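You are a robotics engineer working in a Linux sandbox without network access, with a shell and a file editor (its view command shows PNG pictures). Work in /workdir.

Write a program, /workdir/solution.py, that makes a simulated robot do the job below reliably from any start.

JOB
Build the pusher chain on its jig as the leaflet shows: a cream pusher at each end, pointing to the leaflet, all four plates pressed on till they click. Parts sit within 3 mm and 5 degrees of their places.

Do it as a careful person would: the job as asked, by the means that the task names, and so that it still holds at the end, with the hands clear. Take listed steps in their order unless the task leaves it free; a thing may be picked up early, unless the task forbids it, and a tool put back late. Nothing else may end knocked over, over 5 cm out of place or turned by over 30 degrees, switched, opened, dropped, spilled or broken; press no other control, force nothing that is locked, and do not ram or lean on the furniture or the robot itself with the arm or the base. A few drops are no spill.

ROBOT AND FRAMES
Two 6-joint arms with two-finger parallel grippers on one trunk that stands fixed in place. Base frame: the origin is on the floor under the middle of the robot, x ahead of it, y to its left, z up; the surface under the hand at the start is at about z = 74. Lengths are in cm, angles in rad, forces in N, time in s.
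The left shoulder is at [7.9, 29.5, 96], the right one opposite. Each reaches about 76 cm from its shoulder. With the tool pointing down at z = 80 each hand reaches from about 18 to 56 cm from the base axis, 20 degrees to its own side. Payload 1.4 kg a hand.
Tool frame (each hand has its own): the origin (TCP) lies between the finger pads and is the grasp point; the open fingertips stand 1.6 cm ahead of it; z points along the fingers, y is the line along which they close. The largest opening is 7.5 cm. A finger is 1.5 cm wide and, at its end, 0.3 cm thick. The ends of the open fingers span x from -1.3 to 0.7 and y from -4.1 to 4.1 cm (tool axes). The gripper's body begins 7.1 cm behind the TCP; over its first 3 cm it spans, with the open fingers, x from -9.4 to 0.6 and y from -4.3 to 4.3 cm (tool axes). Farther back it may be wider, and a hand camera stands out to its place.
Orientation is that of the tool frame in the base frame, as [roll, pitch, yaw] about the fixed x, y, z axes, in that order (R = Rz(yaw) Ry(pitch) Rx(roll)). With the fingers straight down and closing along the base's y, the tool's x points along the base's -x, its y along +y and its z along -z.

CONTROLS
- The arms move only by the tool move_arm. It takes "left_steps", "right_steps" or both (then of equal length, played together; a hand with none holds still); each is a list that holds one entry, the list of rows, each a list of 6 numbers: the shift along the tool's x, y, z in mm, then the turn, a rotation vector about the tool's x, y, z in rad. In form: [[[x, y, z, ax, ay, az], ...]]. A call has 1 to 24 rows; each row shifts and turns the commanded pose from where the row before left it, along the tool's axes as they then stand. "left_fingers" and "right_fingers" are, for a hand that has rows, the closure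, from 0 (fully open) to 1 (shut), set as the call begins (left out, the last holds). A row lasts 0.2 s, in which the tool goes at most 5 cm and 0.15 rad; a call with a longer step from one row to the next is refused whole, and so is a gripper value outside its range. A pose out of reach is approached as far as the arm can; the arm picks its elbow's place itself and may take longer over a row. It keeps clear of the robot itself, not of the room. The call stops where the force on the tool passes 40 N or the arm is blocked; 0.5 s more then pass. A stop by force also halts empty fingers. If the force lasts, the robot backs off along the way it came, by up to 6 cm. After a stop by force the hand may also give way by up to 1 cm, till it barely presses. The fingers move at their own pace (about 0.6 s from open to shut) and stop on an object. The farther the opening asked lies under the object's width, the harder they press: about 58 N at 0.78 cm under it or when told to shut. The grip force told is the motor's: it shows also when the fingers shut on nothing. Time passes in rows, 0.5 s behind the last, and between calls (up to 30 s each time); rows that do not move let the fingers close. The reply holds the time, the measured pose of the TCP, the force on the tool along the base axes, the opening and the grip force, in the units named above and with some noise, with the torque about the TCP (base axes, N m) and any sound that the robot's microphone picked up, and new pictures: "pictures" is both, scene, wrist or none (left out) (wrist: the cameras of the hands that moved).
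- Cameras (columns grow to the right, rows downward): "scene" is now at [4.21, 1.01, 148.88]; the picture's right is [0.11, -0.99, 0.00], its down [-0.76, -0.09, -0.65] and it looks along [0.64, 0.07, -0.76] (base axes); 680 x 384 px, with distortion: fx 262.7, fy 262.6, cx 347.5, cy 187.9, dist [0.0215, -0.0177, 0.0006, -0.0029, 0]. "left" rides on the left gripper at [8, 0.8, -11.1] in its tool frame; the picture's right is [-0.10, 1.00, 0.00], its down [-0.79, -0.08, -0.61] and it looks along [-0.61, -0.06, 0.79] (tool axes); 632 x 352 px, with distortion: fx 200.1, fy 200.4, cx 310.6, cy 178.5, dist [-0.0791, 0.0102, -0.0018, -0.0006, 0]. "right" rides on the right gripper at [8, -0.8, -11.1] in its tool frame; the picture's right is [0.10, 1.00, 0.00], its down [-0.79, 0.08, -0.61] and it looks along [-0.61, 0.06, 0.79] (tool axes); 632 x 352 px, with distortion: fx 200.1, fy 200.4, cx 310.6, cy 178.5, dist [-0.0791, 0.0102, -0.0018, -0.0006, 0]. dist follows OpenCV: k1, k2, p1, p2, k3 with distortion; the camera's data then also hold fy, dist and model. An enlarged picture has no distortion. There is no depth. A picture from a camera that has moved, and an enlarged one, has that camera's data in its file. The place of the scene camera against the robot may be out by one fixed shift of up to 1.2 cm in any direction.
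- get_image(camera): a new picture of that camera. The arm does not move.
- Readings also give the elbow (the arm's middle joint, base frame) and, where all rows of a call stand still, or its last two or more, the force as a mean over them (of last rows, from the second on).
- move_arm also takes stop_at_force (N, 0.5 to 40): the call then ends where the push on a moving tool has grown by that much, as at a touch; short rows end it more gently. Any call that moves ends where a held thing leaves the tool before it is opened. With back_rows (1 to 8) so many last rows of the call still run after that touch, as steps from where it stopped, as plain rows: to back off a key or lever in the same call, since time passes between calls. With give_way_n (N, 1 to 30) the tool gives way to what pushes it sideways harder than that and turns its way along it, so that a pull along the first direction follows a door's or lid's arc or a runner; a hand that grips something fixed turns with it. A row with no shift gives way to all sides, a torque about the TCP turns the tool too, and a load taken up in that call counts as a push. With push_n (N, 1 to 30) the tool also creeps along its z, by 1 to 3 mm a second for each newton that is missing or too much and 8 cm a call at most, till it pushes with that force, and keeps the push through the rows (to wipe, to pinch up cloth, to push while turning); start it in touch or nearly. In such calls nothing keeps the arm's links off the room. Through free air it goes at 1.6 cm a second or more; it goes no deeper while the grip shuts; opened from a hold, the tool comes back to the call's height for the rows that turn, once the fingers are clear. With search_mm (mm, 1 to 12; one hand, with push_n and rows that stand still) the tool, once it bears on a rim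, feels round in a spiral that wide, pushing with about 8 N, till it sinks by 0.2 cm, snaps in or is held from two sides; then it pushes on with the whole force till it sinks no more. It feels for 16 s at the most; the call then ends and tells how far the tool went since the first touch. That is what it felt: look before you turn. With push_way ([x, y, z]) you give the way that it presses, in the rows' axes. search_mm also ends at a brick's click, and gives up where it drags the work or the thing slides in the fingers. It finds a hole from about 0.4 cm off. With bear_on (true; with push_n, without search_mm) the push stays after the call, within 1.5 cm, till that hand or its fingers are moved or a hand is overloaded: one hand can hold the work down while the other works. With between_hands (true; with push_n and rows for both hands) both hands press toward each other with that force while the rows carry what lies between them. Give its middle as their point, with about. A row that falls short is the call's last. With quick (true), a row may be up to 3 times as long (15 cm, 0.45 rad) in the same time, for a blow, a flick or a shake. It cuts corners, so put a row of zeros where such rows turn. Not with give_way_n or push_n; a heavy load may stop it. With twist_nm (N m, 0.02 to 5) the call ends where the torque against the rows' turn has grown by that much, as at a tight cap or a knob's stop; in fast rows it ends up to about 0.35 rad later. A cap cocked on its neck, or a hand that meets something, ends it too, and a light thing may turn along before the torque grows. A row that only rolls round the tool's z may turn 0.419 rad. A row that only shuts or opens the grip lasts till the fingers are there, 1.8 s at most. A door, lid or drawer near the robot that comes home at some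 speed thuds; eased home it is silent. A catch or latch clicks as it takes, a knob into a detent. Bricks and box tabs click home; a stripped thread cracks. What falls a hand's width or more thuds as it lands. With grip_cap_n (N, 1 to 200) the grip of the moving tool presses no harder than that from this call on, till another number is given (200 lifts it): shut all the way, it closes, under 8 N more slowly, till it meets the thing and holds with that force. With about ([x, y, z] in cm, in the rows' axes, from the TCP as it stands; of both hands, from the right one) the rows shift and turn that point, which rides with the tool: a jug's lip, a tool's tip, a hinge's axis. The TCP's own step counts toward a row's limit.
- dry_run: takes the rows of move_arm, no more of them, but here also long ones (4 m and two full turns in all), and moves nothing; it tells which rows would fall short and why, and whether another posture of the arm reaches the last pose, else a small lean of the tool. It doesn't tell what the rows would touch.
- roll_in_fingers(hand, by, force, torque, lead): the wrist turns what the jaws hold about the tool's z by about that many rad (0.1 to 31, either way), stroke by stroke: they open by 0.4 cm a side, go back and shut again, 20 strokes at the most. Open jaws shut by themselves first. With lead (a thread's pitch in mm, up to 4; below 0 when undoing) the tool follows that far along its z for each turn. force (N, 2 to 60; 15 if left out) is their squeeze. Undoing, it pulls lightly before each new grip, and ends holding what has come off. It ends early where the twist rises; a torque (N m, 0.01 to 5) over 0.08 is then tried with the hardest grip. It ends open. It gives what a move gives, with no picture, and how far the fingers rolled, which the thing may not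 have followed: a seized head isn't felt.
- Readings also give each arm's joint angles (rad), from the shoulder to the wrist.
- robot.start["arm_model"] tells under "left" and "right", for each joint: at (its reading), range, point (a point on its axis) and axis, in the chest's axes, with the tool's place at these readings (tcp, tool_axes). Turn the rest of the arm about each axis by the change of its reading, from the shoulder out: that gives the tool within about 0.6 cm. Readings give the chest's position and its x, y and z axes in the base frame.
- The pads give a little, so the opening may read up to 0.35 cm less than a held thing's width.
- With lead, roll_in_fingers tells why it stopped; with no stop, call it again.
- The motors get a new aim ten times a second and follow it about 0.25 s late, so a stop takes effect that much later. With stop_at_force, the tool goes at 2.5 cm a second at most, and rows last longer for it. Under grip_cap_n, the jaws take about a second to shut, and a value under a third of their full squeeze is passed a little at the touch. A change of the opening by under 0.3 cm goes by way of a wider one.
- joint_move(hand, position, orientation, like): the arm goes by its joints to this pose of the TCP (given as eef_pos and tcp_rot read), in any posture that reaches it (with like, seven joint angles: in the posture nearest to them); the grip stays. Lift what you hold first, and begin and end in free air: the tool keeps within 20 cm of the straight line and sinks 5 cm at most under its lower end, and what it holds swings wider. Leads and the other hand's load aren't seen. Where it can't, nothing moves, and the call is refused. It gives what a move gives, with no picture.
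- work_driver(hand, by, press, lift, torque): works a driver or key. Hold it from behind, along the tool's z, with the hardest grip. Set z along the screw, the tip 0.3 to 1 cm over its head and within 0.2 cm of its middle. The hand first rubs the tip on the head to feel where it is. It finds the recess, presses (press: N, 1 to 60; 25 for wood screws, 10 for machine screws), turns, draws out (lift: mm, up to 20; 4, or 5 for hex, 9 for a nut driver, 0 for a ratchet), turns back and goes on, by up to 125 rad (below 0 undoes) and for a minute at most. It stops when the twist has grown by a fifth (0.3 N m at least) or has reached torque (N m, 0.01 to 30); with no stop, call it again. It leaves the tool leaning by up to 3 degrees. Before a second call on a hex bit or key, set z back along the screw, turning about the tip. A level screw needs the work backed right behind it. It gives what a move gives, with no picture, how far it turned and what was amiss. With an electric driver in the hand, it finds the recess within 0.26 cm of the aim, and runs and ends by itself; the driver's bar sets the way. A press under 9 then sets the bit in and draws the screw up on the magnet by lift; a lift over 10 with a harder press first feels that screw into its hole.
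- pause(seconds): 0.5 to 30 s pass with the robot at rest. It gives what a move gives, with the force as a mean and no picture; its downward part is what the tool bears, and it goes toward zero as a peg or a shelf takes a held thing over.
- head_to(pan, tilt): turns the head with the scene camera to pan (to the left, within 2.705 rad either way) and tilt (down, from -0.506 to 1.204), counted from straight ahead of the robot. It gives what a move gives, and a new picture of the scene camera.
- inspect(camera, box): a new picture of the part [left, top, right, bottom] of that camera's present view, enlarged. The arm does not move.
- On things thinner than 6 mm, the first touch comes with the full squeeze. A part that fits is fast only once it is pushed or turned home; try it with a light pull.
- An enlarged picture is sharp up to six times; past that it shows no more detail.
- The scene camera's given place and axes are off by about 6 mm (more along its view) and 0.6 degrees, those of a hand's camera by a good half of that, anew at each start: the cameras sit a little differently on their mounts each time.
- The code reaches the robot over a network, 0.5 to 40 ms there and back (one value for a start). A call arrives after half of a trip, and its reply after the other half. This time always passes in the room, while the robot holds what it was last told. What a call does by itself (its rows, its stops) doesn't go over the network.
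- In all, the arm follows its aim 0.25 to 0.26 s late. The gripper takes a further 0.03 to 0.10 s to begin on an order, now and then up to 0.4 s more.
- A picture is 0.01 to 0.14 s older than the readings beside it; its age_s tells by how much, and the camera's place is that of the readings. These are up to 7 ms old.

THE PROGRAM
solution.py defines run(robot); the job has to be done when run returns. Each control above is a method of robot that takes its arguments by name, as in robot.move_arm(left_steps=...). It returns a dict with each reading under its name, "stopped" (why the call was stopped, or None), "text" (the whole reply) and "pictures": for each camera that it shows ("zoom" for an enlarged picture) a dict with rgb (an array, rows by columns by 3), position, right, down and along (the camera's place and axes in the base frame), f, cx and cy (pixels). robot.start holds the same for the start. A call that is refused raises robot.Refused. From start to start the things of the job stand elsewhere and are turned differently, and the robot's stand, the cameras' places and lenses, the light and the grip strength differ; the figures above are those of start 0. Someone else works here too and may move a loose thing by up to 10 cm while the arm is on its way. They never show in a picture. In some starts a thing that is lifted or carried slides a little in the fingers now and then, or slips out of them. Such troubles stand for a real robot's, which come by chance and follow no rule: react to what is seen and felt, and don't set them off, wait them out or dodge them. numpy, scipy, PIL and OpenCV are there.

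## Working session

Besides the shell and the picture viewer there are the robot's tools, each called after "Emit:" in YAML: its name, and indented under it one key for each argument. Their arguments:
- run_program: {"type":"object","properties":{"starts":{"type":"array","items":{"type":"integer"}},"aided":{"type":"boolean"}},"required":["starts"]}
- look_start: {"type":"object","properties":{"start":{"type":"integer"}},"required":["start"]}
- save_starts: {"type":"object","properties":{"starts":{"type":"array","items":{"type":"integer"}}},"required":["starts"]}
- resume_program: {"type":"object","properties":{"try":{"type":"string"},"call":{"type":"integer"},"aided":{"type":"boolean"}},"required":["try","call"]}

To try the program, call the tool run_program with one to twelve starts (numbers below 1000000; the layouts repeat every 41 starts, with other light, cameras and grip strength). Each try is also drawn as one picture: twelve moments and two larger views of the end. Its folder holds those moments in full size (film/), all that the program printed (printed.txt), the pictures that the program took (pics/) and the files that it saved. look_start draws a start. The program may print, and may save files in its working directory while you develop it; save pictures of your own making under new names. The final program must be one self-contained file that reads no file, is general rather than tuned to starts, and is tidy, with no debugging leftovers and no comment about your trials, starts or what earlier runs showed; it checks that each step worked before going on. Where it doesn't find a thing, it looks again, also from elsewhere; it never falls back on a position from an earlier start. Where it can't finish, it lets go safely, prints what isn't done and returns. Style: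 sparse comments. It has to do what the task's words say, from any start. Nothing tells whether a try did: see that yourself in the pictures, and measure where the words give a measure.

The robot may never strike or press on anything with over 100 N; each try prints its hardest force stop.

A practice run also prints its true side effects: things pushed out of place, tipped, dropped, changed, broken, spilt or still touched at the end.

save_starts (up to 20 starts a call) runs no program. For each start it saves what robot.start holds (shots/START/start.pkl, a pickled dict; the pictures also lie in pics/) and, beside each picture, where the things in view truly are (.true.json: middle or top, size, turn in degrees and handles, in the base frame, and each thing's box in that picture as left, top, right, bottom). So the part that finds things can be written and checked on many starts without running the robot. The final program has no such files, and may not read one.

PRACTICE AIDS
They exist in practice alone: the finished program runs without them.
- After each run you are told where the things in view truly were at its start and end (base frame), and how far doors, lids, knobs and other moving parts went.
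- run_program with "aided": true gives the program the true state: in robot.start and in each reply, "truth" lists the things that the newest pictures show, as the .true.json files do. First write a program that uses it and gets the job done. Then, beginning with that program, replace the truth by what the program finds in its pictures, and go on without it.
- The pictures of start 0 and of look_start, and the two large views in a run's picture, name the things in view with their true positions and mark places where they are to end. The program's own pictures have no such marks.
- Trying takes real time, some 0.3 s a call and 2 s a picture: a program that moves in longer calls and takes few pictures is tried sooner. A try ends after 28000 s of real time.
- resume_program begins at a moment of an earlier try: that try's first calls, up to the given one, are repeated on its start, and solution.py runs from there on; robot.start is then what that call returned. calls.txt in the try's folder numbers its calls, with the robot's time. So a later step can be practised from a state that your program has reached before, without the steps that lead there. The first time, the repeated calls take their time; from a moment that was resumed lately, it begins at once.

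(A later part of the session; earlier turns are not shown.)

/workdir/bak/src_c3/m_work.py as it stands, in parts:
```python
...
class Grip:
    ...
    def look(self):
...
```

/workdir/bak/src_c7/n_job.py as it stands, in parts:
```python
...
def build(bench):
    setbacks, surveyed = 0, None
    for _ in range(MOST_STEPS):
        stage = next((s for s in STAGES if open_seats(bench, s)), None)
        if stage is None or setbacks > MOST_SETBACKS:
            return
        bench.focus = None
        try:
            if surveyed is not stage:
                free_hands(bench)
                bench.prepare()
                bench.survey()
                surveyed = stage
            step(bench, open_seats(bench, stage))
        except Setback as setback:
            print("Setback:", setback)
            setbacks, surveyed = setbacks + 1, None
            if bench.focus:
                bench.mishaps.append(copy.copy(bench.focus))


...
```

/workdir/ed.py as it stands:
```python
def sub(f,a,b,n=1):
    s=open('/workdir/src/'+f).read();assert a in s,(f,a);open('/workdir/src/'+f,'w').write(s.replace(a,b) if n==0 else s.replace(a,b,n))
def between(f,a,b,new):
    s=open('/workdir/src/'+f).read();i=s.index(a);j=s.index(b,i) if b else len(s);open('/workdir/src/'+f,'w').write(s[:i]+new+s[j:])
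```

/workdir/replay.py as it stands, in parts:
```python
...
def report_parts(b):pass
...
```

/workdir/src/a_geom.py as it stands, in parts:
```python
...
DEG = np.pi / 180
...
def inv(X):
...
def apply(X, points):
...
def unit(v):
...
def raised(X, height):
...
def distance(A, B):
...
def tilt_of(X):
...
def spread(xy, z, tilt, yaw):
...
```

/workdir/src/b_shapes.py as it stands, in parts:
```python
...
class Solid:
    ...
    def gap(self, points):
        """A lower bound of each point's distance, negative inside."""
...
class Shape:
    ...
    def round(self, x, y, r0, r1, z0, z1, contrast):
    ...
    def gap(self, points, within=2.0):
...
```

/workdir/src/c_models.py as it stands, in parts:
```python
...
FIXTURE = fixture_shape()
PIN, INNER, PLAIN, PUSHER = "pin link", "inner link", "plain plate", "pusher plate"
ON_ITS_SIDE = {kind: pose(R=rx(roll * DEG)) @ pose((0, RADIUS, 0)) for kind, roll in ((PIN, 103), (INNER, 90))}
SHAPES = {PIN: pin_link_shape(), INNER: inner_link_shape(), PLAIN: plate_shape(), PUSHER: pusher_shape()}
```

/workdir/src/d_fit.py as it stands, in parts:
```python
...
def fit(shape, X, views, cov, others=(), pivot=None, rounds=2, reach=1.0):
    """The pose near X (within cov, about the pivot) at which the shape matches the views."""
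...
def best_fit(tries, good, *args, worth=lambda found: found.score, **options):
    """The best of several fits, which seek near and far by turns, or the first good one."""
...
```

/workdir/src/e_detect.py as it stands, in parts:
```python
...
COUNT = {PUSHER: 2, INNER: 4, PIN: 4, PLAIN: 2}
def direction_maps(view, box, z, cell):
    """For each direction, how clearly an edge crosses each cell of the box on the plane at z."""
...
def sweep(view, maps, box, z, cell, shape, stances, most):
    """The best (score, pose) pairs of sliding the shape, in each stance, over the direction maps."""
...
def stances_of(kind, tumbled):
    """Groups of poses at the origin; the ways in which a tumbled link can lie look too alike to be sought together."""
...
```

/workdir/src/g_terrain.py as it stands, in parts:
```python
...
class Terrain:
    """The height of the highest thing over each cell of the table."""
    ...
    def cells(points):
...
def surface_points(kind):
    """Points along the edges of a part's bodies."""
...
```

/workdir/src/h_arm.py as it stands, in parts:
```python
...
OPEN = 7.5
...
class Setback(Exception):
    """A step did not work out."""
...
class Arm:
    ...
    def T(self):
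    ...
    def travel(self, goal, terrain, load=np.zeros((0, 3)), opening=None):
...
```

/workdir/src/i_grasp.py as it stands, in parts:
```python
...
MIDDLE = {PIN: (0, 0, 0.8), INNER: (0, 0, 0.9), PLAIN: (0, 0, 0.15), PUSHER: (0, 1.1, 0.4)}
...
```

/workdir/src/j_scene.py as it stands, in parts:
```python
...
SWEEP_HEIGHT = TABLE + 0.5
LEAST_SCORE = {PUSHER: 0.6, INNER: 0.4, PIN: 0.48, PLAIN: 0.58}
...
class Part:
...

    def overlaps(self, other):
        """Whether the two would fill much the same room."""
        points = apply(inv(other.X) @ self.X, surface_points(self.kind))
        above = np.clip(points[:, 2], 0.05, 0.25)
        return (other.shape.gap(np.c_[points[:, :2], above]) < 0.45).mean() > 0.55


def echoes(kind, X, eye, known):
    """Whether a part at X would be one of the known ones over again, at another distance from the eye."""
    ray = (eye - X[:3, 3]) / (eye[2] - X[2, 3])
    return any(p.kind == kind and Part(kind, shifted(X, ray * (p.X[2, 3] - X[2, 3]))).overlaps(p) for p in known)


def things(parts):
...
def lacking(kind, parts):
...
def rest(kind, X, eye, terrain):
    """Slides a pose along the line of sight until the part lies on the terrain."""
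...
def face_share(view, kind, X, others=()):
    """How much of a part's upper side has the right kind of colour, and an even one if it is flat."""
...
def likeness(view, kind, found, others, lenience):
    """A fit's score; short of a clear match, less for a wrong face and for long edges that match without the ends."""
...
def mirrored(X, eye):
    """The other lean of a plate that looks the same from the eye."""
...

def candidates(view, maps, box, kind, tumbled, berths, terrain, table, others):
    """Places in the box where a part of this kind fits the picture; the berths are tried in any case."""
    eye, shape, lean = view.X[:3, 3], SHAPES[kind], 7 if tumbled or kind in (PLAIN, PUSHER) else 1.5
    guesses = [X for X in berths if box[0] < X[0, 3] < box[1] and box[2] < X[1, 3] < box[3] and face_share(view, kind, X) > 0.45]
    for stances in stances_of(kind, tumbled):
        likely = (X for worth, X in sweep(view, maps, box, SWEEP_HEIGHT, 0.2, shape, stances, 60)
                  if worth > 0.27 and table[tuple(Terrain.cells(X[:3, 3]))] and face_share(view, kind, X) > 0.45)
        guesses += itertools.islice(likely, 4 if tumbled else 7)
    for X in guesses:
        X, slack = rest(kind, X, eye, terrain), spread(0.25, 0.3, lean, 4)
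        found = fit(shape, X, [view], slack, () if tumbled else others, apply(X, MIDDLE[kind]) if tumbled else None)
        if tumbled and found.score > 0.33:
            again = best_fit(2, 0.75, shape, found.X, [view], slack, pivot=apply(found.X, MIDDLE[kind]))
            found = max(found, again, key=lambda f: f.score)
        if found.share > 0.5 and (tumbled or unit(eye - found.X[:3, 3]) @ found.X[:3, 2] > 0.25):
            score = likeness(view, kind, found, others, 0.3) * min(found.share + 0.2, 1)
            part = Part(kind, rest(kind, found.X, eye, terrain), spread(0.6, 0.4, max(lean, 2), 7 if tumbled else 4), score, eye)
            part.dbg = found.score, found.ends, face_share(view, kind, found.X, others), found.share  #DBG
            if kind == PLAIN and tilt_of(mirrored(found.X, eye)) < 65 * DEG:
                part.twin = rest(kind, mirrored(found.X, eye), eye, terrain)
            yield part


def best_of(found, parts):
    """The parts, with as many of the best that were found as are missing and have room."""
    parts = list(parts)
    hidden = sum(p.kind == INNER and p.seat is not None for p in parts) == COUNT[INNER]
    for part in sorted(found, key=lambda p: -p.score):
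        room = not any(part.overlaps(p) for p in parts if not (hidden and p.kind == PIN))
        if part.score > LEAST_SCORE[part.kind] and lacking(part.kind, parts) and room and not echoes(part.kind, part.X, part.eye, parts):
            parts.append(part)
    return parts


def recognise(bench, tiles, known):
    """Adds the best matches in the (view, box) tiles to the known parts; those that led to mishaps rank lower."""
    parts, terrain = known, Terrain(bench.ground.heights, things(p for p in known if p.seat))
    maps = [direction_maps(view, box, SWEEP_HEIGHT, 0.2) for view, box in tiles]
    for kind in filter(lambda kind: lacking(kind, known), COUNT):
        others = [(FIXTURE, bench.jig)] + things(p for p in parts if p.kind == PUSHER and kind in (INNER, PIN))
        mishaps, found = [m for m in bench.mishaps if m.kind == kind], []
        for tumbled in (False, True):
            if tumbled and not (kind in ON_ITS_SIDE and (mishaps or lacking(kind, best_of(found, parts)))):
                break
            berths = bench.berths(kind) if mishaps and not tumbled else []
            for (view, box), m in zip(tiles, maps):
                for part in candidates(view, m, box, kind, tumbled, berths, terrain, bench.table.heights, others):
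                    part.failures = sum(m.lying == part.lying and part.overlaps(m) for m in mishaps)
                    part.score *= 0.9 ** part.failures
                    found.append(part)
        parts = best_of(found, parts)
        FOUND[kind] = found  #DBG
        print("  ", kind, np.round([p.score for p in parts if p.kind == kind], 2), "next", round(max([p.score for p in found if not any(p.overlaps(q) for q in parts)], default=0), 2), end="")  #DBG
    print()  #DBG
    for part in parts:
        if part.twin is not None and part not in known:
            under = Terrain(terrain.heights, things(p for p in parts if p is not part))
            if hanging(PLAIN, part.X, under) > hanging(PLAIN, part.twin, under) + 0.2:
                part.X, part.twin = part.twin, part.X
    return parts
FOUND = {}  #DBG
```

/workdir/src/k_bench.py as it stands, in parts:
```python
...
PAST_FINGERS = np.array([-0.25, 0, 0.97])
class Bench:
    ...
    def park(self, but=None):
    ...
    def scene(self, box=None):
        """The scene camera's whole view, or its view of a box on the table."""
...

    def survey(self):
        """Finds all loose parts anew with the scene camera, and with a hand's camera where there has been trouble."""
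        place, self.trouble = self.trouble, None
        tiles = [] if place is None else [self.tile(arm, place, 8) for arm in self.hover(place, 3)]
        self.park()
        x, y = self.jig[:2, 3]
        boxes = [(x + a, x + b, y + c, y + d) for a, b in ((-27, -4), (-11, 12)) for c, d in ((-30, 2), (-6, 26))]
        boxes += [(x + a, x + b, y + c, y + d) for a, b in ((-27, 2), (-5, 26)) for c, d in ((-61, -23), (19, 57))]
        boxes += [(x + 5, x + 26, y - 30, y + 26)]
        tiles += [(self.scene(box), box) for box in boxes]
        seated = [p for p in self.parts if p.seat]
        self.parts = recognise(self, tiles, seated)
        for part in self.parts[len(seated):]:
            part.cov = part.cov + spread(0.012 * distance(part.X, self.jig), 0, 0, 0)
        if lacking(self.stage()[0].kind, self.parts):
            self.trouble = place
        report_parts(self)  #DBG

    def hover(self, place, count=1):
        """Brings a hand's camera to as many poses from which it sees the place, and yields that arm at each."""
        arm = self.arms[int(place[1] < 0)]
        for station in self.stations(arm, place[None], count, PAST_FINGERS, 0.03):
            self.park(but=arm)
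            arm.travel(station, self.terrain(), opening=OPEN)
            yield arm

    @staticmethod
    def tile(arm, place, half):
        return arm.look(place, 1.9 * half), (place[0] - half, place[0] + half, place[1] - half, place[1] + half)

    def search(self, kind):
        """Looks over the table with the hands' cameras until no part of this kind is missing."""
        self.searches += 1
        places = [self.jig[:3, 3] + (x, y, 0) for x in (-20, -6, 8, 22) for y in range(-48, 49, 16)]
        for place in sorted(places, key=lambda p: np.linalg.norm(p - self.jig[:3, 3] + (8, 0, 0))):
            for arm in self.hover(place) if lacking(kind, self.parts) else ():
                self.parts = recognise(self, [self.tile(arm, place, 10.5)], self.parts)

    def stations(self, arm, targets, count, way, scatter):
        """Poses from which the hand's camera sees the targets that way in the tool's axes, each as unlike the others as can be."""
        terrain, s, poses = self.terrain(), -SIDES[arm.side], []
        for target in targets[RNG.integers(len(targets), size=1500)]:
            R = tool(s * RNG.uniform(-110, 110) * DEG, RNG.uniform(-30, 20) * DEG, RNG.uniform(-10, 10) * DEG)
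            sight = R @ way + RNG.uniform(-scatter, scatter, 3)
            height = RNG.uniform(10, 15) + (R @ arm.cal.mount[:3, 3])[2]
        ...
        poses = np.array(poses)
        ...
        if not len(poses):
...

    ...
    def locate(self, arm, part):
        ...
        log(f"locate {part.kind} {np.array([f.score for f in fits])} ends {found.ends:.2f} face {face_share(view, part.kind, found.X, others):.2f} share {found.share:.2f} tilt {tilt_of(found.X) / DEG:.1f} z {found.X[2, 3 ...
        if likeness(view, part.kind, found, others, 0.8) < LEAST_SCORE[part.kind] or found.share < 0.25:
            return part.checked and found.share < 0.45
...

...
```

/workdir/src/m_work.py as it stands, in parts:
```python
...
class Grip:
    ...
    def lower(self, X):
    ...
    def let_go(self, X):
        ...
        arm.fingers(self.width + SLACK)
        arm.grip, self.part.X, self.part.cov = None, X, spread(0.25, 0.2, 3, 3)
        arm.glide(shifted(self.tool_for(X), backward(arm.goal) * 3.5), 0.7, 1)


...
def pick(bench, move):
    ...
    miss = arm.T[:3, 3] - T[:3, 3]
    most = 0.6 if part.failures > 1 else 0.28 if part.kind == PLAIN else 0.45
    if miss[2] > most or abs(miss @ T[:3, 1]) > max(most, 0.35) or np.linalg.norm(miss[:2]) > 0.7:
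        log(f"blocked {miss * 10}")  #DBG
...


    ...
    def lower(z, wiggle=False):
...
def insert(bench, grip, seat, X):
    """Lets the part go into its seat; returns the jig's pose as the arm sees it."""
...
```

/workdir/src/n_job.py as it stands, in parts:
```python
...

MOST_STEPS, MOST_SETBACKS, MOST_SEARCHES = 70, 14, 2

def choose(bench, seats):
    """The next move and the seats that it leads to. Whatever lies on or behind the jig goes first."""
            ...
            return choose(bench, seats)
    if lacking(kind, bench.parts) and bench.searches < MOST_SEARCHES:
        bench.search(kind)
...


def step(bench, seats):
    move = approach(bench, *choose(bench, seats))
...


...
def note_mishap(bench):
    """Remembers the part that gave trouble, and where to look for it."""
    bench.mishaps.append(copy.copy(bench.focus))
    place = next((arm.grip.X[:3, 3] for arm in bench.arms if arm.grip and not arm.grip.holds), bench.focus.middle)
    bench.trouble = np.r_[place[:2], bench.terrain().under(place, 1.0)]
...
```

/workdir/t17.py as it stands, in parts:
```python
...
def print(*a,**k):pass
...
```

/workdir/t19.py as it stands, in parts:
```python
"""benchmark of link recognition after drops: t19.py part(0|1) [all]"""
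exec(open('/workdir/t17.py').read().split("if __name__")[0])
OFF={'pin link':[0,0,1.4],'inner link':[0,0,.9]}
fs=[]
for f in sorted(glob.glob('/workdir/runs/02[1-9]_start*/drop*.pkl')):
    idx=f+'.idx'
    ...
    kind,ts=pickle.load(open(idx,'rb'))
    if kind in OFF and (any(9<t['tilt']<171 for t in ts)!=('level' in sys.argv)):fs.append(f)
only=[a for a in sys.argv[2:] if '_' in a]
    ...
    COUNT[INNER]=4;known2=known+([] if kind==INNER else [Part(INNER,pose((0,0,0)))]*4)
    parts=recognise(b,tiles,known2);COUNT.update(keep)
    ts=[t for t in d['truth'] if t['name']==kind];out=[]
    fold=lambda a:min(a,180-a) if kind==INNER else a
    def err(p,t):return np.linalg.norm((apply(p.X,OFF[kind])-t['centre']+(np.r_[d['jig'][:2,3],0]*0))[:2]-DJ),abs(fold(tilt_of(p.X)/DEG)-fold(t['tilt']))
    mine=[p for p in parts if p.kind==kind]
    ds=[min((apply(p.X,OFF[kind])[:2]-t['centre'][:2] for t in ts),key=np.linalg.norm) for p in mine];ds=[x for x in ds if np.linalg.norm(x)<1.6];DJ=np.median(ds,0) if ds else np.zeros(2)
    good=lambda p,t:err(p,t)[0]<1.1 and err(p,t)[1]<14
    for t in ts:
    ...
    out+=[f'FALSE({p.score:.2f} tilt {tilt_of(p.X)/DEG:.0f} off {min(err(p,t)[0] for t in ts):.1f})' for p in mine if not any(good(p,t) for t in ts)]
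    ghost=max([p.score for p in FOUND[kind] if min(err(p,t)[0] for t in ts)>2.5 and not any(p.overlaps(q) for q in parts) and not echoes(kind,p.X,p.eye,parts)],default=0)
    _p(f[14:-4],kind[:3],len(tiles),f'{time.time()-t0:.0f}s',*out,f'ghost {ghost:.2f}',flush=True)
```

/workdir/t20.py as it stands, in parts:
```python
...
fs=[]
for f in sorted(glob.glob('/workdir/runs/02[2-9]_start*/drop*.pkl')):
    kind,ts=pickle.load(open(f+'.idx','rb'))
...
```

View /tmp/m.png

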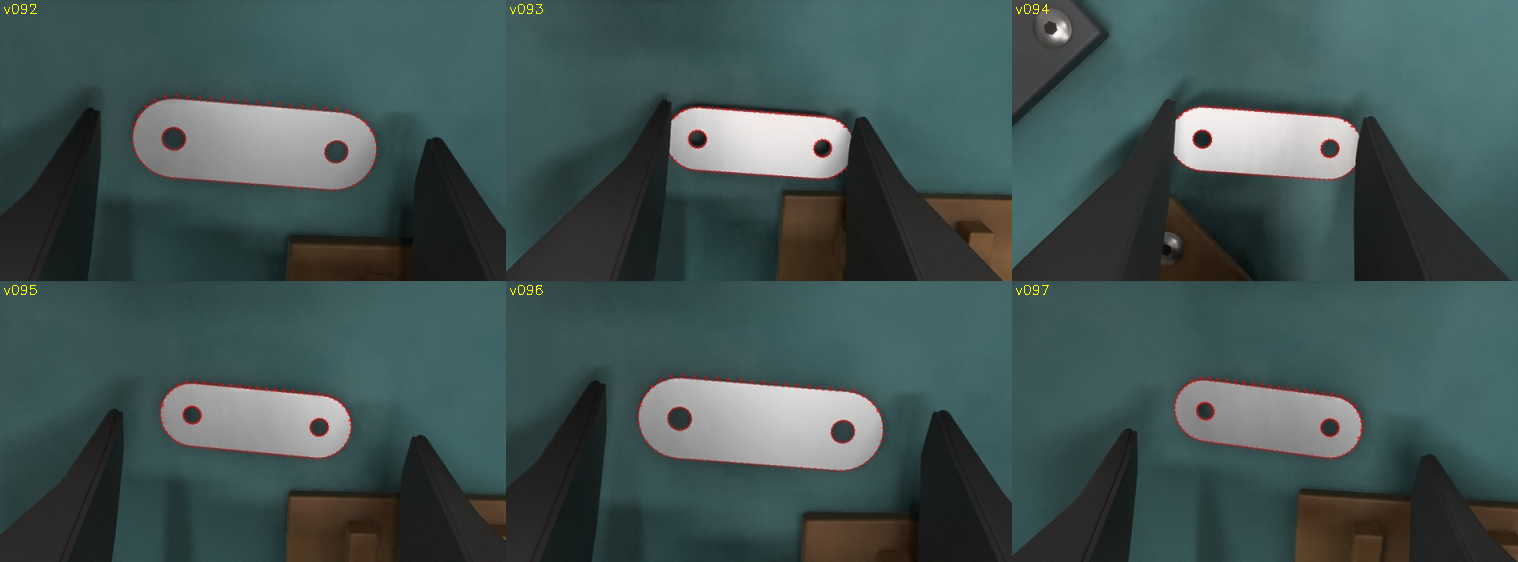

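```bash
cd /workdir; cat > /tmp/p4.py <<'E'
import sys;sys.path.insert(0,'/workdir')
from ed import *
between('j_scene.py','    def overlaps(self','def echoes','''    def overlaps(self, other):
        """Whether the two would fill much the same room; until a part has been checked, its height is in doubt."""
        points = apply(inv(other.X) @ self.X, surface_points(self.kind))
        if self.checked and other.seat:
            return (other.shape.gap(points) < 0.15).mean() > 0.55
        above = np.clip(points[:, 2], 0.05, 0.25)
        return (other.shape.gap(np.c_[points[:, :2], above]) < 0.45).mean() > 0.55


''')
between('j_scene.py','def candidates','def best_of','''def within(box, X):
    return box[0] < X[0, 3] < box[1] and box[2] < X[1, 3] < box[3]


def candidates(bench, view, box, maps, kind, tumbled, terrain, others):
    """Places in the box where a part of this kind fits the picture; after a mishap, the berths are tried in any case."""
    eye, shape, lean = view.X[:3, 3], SHAPES[kind], 7 if tumbled or kind in (PLAIN, PUSHER) else 1.5
    berths = bench.berths(kind) if bench.mishaps and not tumbled else []
    guesses = [X for X in berths if within(box, X) and face_share(view, kind, X) > 0.45]
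    for stances in stances_of(kind, tumbled):
        likely = (X for worth, X in sweep(view, maps, box, SWEEP_HEIGHT, 0.2, shape, stances, 60)
                  if worth > 0.27 and bench.table.heights[tuple(Terrain.cells(X[:3, 3]))] and face_share(view, kind, X) > 0.45)
        guesses += itertools.islice(likely, 4 if tumbled else 7)
    for X in guesses:
        found = fit(shape, rest(kind, X, eye, terrain), [view], spread(0.25, 0.3, lean, 4), () if tumbled else others)
        if found.share > 0.5 and (tumbled or unit(eye - found.X[:3, 3]) @ found.X[:3, 2] > 0.25):
            score = likeness(view, kind, found, others, 0.3) * min(found.share + 0.2, 1)
            part = Part(kind, rest(kind, found.X, eye, terrain), spread(0.6, 0.4, max(lean, 2), 4), score, eye)
            part.dbg = found.score, found.ends, face_share(view, kind, found.X, others), found.share  #DBG
            if kind == PLAIN and tilt_of(mirrored(found.X, eye)) < 65 * DEG:
                part.twin = rest(kind, mirrored(found.X, eye), eye, terrain)
            yield part


def cross_checked(guesses, views, parts, jig):
    """Fits the best guesses to several views at once, which a chance likeness in one of them does not survive."""
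    others = [(shape, raised(X, -0.25)) for shape, X in [(FIXTURE, jig), *things(parts)]]
    seated, tried = [p for p in parts if p.seat and p.kind == guesses[0].kind] if guesses else [], []
    for guess in sorted(guesses, key=lambda p: -p.score):
        kind, shape = guess.kind, guess.shape
        alike = sum(np.linalg.norm(guess.middle - p.middle) < 1.2 for p in tried)
        if len(tried) < 16 and alike < 4 and not any(guess.overlaps(p) for p in seated):
            tried.append(guess)
            X = best_fit(2, 0.7, shape, guess.X, views, spread(0.35, 0.4, 8, 6), others, guess.middle, rounds=3).X
            fits = [fit(shape, X, [view], spread(0.1, 0.1, 1, 1), others, apply(X, MIDDLE[kind]), rounds=1) for view in views]
            total = sum(likeness(view, kind, f, others, 0.5) * f.share for view, f in zip(views, fits))
            part = Part(kind, X, spread(0.2, 0.2, 2, 2), total / max(sum(f.share for f in fits), 0.6 * len(views)))
            part.checked = True
            yield part


''')
between('j_scene.py','def best_of','    for part in parts:\n        if part.twin','''def best_of(found, parts):
    """The parts, with as many of the best that were found as are missing and have room."""
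    parts = list(parts)
    hidden = sum(p.kind == INNER and p.seat is not None for p in parts) == COUNT[INNER]
    for part in sorted(found, key=lambda p: -p.score):
        room = not any(part.overlaps(p) for p in parts if not (hidden and p.kind == PIN))
        if part.score > LEAST_SCORE[part.kind] and lacking(part.kind, parts) and room:
            if part.checked or not echoes(part.kind, part.X, part.eye, parts):
                parts.append(part)
    return parts


def recognise(bench, far, near, known):
    """Adds the best matches to the known parts; those that led to mishaps rank lower.

    Far are the scene camera's (view, box) tiles, near are those of a hand's camera, all of one box.
    """
    parts, terrain = known, Terrain(bench.ground.heights, things(p for p in known if p.seat))
    far, near = ([(view, box, direction_maps(view, box, SWEEP_HEIGHT, 0.2)) for view, box in tiles] for tiles in (far, near))
    for kind in filter(lambda kind: lacking(kind, known), COUNT):
        others = [(FIXTURE, bench.jig)] + things(p for p in parts if p.kind == PUSHER and kind in (INNER, PIN))
        mishaps = [m for m in bench.mishaps if m.kind == kind]
        found = [p for tile in far for p in candidates(bench, *tile, kind, False, terrain, others)]
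        if near and (mishaps or lacking(kind, best_of(found, parts))):
            guesses = [p for p in found if within(near[0][1], p.X)]
            for guess in guesses:
                guess.score *= 0.85
            for tile, tumbled in itertools.product(near, (False, True) if kind in ON_ITS_SIDE else (False,)):
                guesses += candidates(bench, *tile, kind, tumbled, terrain, others)
            found += cross_checked(guesses, [view for view, _, _ in near], parts, bench.jig)
        for part in found:
            part.failures = sum(m.lying == part.lying and part.overlaps(m) for m in mishaps)
            part.score *= (0.96 if part.checked else 0.9) ** part.failures
        parts = best_of(found, parts)
        FOUND[kind] = found  #DBG
        print("  ", kind, np.round([p.score for p in parts if p.kind == kind], 2), "next", round(max([p.score for p in found if not any(p.overlaps(q) for q in parts)], default=0), 2), end="")  #DBG
    print()  #DBG
''')
between('k_bench.py','    def survey(self)','    def stations','''    def survey(self):
        """Finds the loose parts anew, with a hand's camera too where there has been trouble. Links known to have tumbled are kept."""
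        place, self.trouble = self.trouble, None
        near = [] if place is None else self.close_look(place)
        self.park()
        x, y = self.jig[:2, 3]
        boxes = [(x + a, x + b, y + c, y + d) for a, b in ((-27, -4), (-11, 12)) for c, d in ((-30, 2), (-6, 26))]
        boxes += [(x + a, x + b, y + c, y + d) for a, b in ((-27, 2), (-5, 26)) for c, d in ((-61, -23), (19, 57))]
        boxes += [(x + 5, x + 26, y - 30, y + 26)]
        known = [p for p in self.parts if p.seat or (p.checked and p.kind in ON_ITS_SIDE and tilt_of(p.X) > 8 * DEG)]
        self.parts = recognise(self, [(self.scene(box), box) for box in boxes], near, known)
        for part in self.parts:
            if not (part.seat or part.checked):
                part.cov = part.cov + spread(0.012 * distance(part.X, self.jig), 0, 0, 0)
        report_parts(self)  #DBG

    def hover(self, place, count=1):
        """Brings a hand's camera to as many poses from which it sees the place, and yields that arm at each."""
        arm = self.arms[int(place[1] < 0)]
        for station in self.stations(arm, place[None], count, PAST_FINGERS, 0.03):
            self.park(but=arm)
            arm.travel(station, self.terrain(), opening=OPEN)
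            yield arm

    def close_look(self, place):
        box = place[0] - 9, place[0] + 9, place[1] - 9, place[1] + 9
        return [(arm.look(place, 16), box) for arm in self.hover(place, 3)]

    def search(self, kind):
        """Looks over the table with the hands' cameras, and tells whether another part of this kind has turned up."""
        self.searches, known = self.searches + 1, sum(p.kind == kind for p in self.parts)
        places = [self.jig[:3, 3] + (x, y, 0) for x in (-24, -11, 2, 16) for y in range(-49, 50, 14)]
        for place in sorted(places, key=lambda p: np.linalg.norm(p - self.jig[:3, 3] + (4, 0, 0))):
            self.parts = recognise(self, [], self.close_look(place), self.parts)
            if sum(p.kind == kind for p in self.parts) > known:
                return True
        return False

''')
sub('k_bench.py','if likeness(view, part.kind, found, others, 0.8) < LEAST_SCORE[part.kind] or found.share < 0.25:','if likeness(view, part.kind, found, others, 0.8) < LEAST_SCORE[part.kind] * (0.75 if part.lying else 1) or found.share < 0.25:')
between('n_job.py','    if lacking(kind, bench.parts) and bench.searches','def step','''    bench.focus = None
    if lacking(kind, bench.parts) and bench.searches < MOST_SEARCHES and bench.search(kind):
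        return choose(bench, seats)
    raise Setback(f"no {kind} is to be found within reach")


''')
sub('n_job.py','70, 14, 2','70, 14, 3')
sub('n_job.py','    bench.mishaps.append(copy.copy(bench.focus))\n','    bench.focus.checked = False\n    bench.mishaps.append(copy.copy(bench.focus))\n')
sub('m_work.py','arm.grip, self.part.X, self.part.cov = None, X, spread(0.25, 0.2, 3, 3)','arm.grip, self.part.X, self.part.cov, self.part.checked = None, X, spread(0.25, 0.2, 3, 3), False')
sub('m_work.py','most = 0.6 if part.failures > 1 else 0.28 if part.kind == PLAIN else 0.45','most = 0.6 if part.failures > 1 else 0.42')
sub('m_work.py','abs(miss @ T[:3, 1]) > max(most, 0.35)','abs(miss @ T[:3, 1]) > most')
E
python /tmp/p4.py
python - <<'E'
s=open('/workdir/t19.py').read()
s=s.replace("parts=recognise(b,tiles,known2)","parts=recognise(b,[t for t in tiles if not t[0].hand],[t for t in tiles if t[0].hand],known2)").replace("02[1-9]_start","02[2-9]_start").replace("and not echoes(kind,p.X,p.eye,parts)","and (p.checked or not echoes(kind,p.X,p.eye,parts))").replace("kind in OFF and","kind in KINDS and").replace("fs=[]\n","fs=[];OFF[PLAIN]=[0,0,.15];OFF[PUSHER]=[0,2.8,.65];KINDS=(PLAIN,PUSHER) if 'plates' in sys.argv else (PIN,INNER)\n").replace("err(p,t)[0]<1.1","err(p,t)[0]<1.3").replace("np.linalg.norm(x)<1.6","np.linalg.norm(x)<2").replace("and (any(9<","and ('plates' in sys.argv or any(9<").replace("fold=lambda a:min(a,180-a) if kind==INNER else a","fold=lambda a:min(a,180-a) if kind in(INNER,PLAIN) else a")
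open('/workdir/t19.py','w').write(s)
E
(python t19.py 0 > /tmp/a0.txt 2>&1 & python t19.py 1 > /tmp/a1.txt 2>&1; wait; sort /tmp/a0.txt /tmp/a1.txt)
```

```text
022_start0/drop2 pin 12 21s ok(tilt 97 0.58) ghost 0.33
022_start1/drop1 pin 12 20s ok(tilt 13 0.66) ghost 0.29
022_start1/drop2 pin 12 19s ok(tilt 13 0.58) ok(tilt 105 0.73) ghost 0.37
022_start1/drop3 inn 12 21s ok(tilt 90 0.71) ghost 0.12
022_start2/drop1 pin 12 23s ok(tilt 105 0.68) ghost 0.36
022_start3/drop3 inn 12 22s ok(tilt 88 0.53) ghost 0.16
022_start4/drop1 pin 12 32s ok(tilt 105 0.53) ghost 0.32
022_start5/drop2 inn 12 28s ok(tilt 170 0.79) ghost 0.19
022_start5/drop3 inn 12 34s MISS(tilt 90 0.00) ghost 0.28
022_start6/drop1 pin 12 34s ok(tilt 113 0.54) ghost 0.31
022_start6/drop2 pin 12 29s ok(tilt 110 0.65) ghost 0.37
022_start7/drop1 pin 12 29s ok(tilt 105 0.50) ghost 0.34
023_start0/drop2 pin 12 28s ok(tilt 98 0.58) ghost 0.37
023_start3/drop1 inn 12 22s ok(tilt 83 0.74) ghost 0.26
023_start3/drop2 inn 12 24s ok(tilt 89 0.76) ghost 0.11
023_start4/drop1 pin 12 22s ok(tilt 105 0.53) ghost 0.38
023_start4/drop2 pin 12 33s ok(tilt 95 0.61) ghost 0.33
023_start4/drop3 inn 12 24s ok(tilt 90 0.79) ghost 0.19
023_start5/drop2 inn 12 28s ok(tilt 158 0.87) ghost 0.14
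023_start5/drop3 inn 12 29s MISS(tilt 158 0.00) ok(tilt 69 0.59) FALSE(0.71 tilt 1 off 0.4) ghost 0.16
023_start6/drop1 pin 12 24s ok(tilt 111 0.70) ghost 0.33
023_start6/drop2 pin 12 30s ok(tilt 110 0.63) ghost 0.39
023_start6/drop3 inn 12 17s ok(tilt 80 0.76) ghost 0.18
023_start7/drop1 pin 12 24s ok(tilt 105 0.50) ghost 0.34
023_start7/drop2 inn 12 11s ok(tilt 90 0.57) ghost 0.14
```

```bash
cd /workdir && ls && wc -l src/*.py && cat build.py
```

```text
bak
bodyd.pkl
build.py
bundle.py
cal.pkl
calp.pkl
dev.py
e1.py
e10.py
e11.py
e11a.py
e12.py
e12a.py
e2.py
e3.py
e4.py
e5.py
e6.py
e7.py
e8.py
e9.py
ed.py
exp_base.py
exp_lib.py
fake.py
geo.py
jigs.pkl
keys.py
kin.py
lin.pkl
mont.py
pics
replay.py
runs
shots
solution.py
src
start0
surv0.pkl
surv1.pkl
survey.py
t1.py
t10.py
t11.py
t12.py
t13.py
t14.py
t15.py
t16.py
t17.py
t18.py
t19.py
t2.py
t20.py
t21.py
t3.py
t4.py
t5.py
t6.py
t7.py
t8.py
t9.py
tmp
xlib.py
  102 src/a_geom.py
  141 src/b_shapes.py
   41 src/c_gripper.py
   66 src/c_kin.py
  102 src/c_models.py
  171 src/d_fit.py
   67 src/e_detect.py
   61 src/f_model.py
   73 src/g_terrain.py
  195 src/h_arm.py
  125 src/i_grasp.py
  203 src/j_scene.py
  193 src/k_bench.py
  145 src/l_plan.py
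  274 src/m_work.py
  100 src/n_job.py
 2059 total
"""build.py final | build.py exp.py [more.py]: concatenates src/*.py (+ experiment files) into solution.py"""
import sys,glob
out=''.join(open(f).read() for f in sorted(glob.glob('/workdir/src/*.py')))
if sys.argv[1:]==['final']:
    out=''.join(l for l in out.splitlines(True) if '#DBG' not in l)
else:
    out+='\nimport pickle,time\nnp.set_printoptions(precision=3,suppress=True,linewidth=220)\n'+''.join('\n'+open(f).read() for f in sys.argv[1:])
open('/workdir/solution.py','w').write(out);compile(out,'solution.py','exec');print(len(out.splitlines()),'lines')
```

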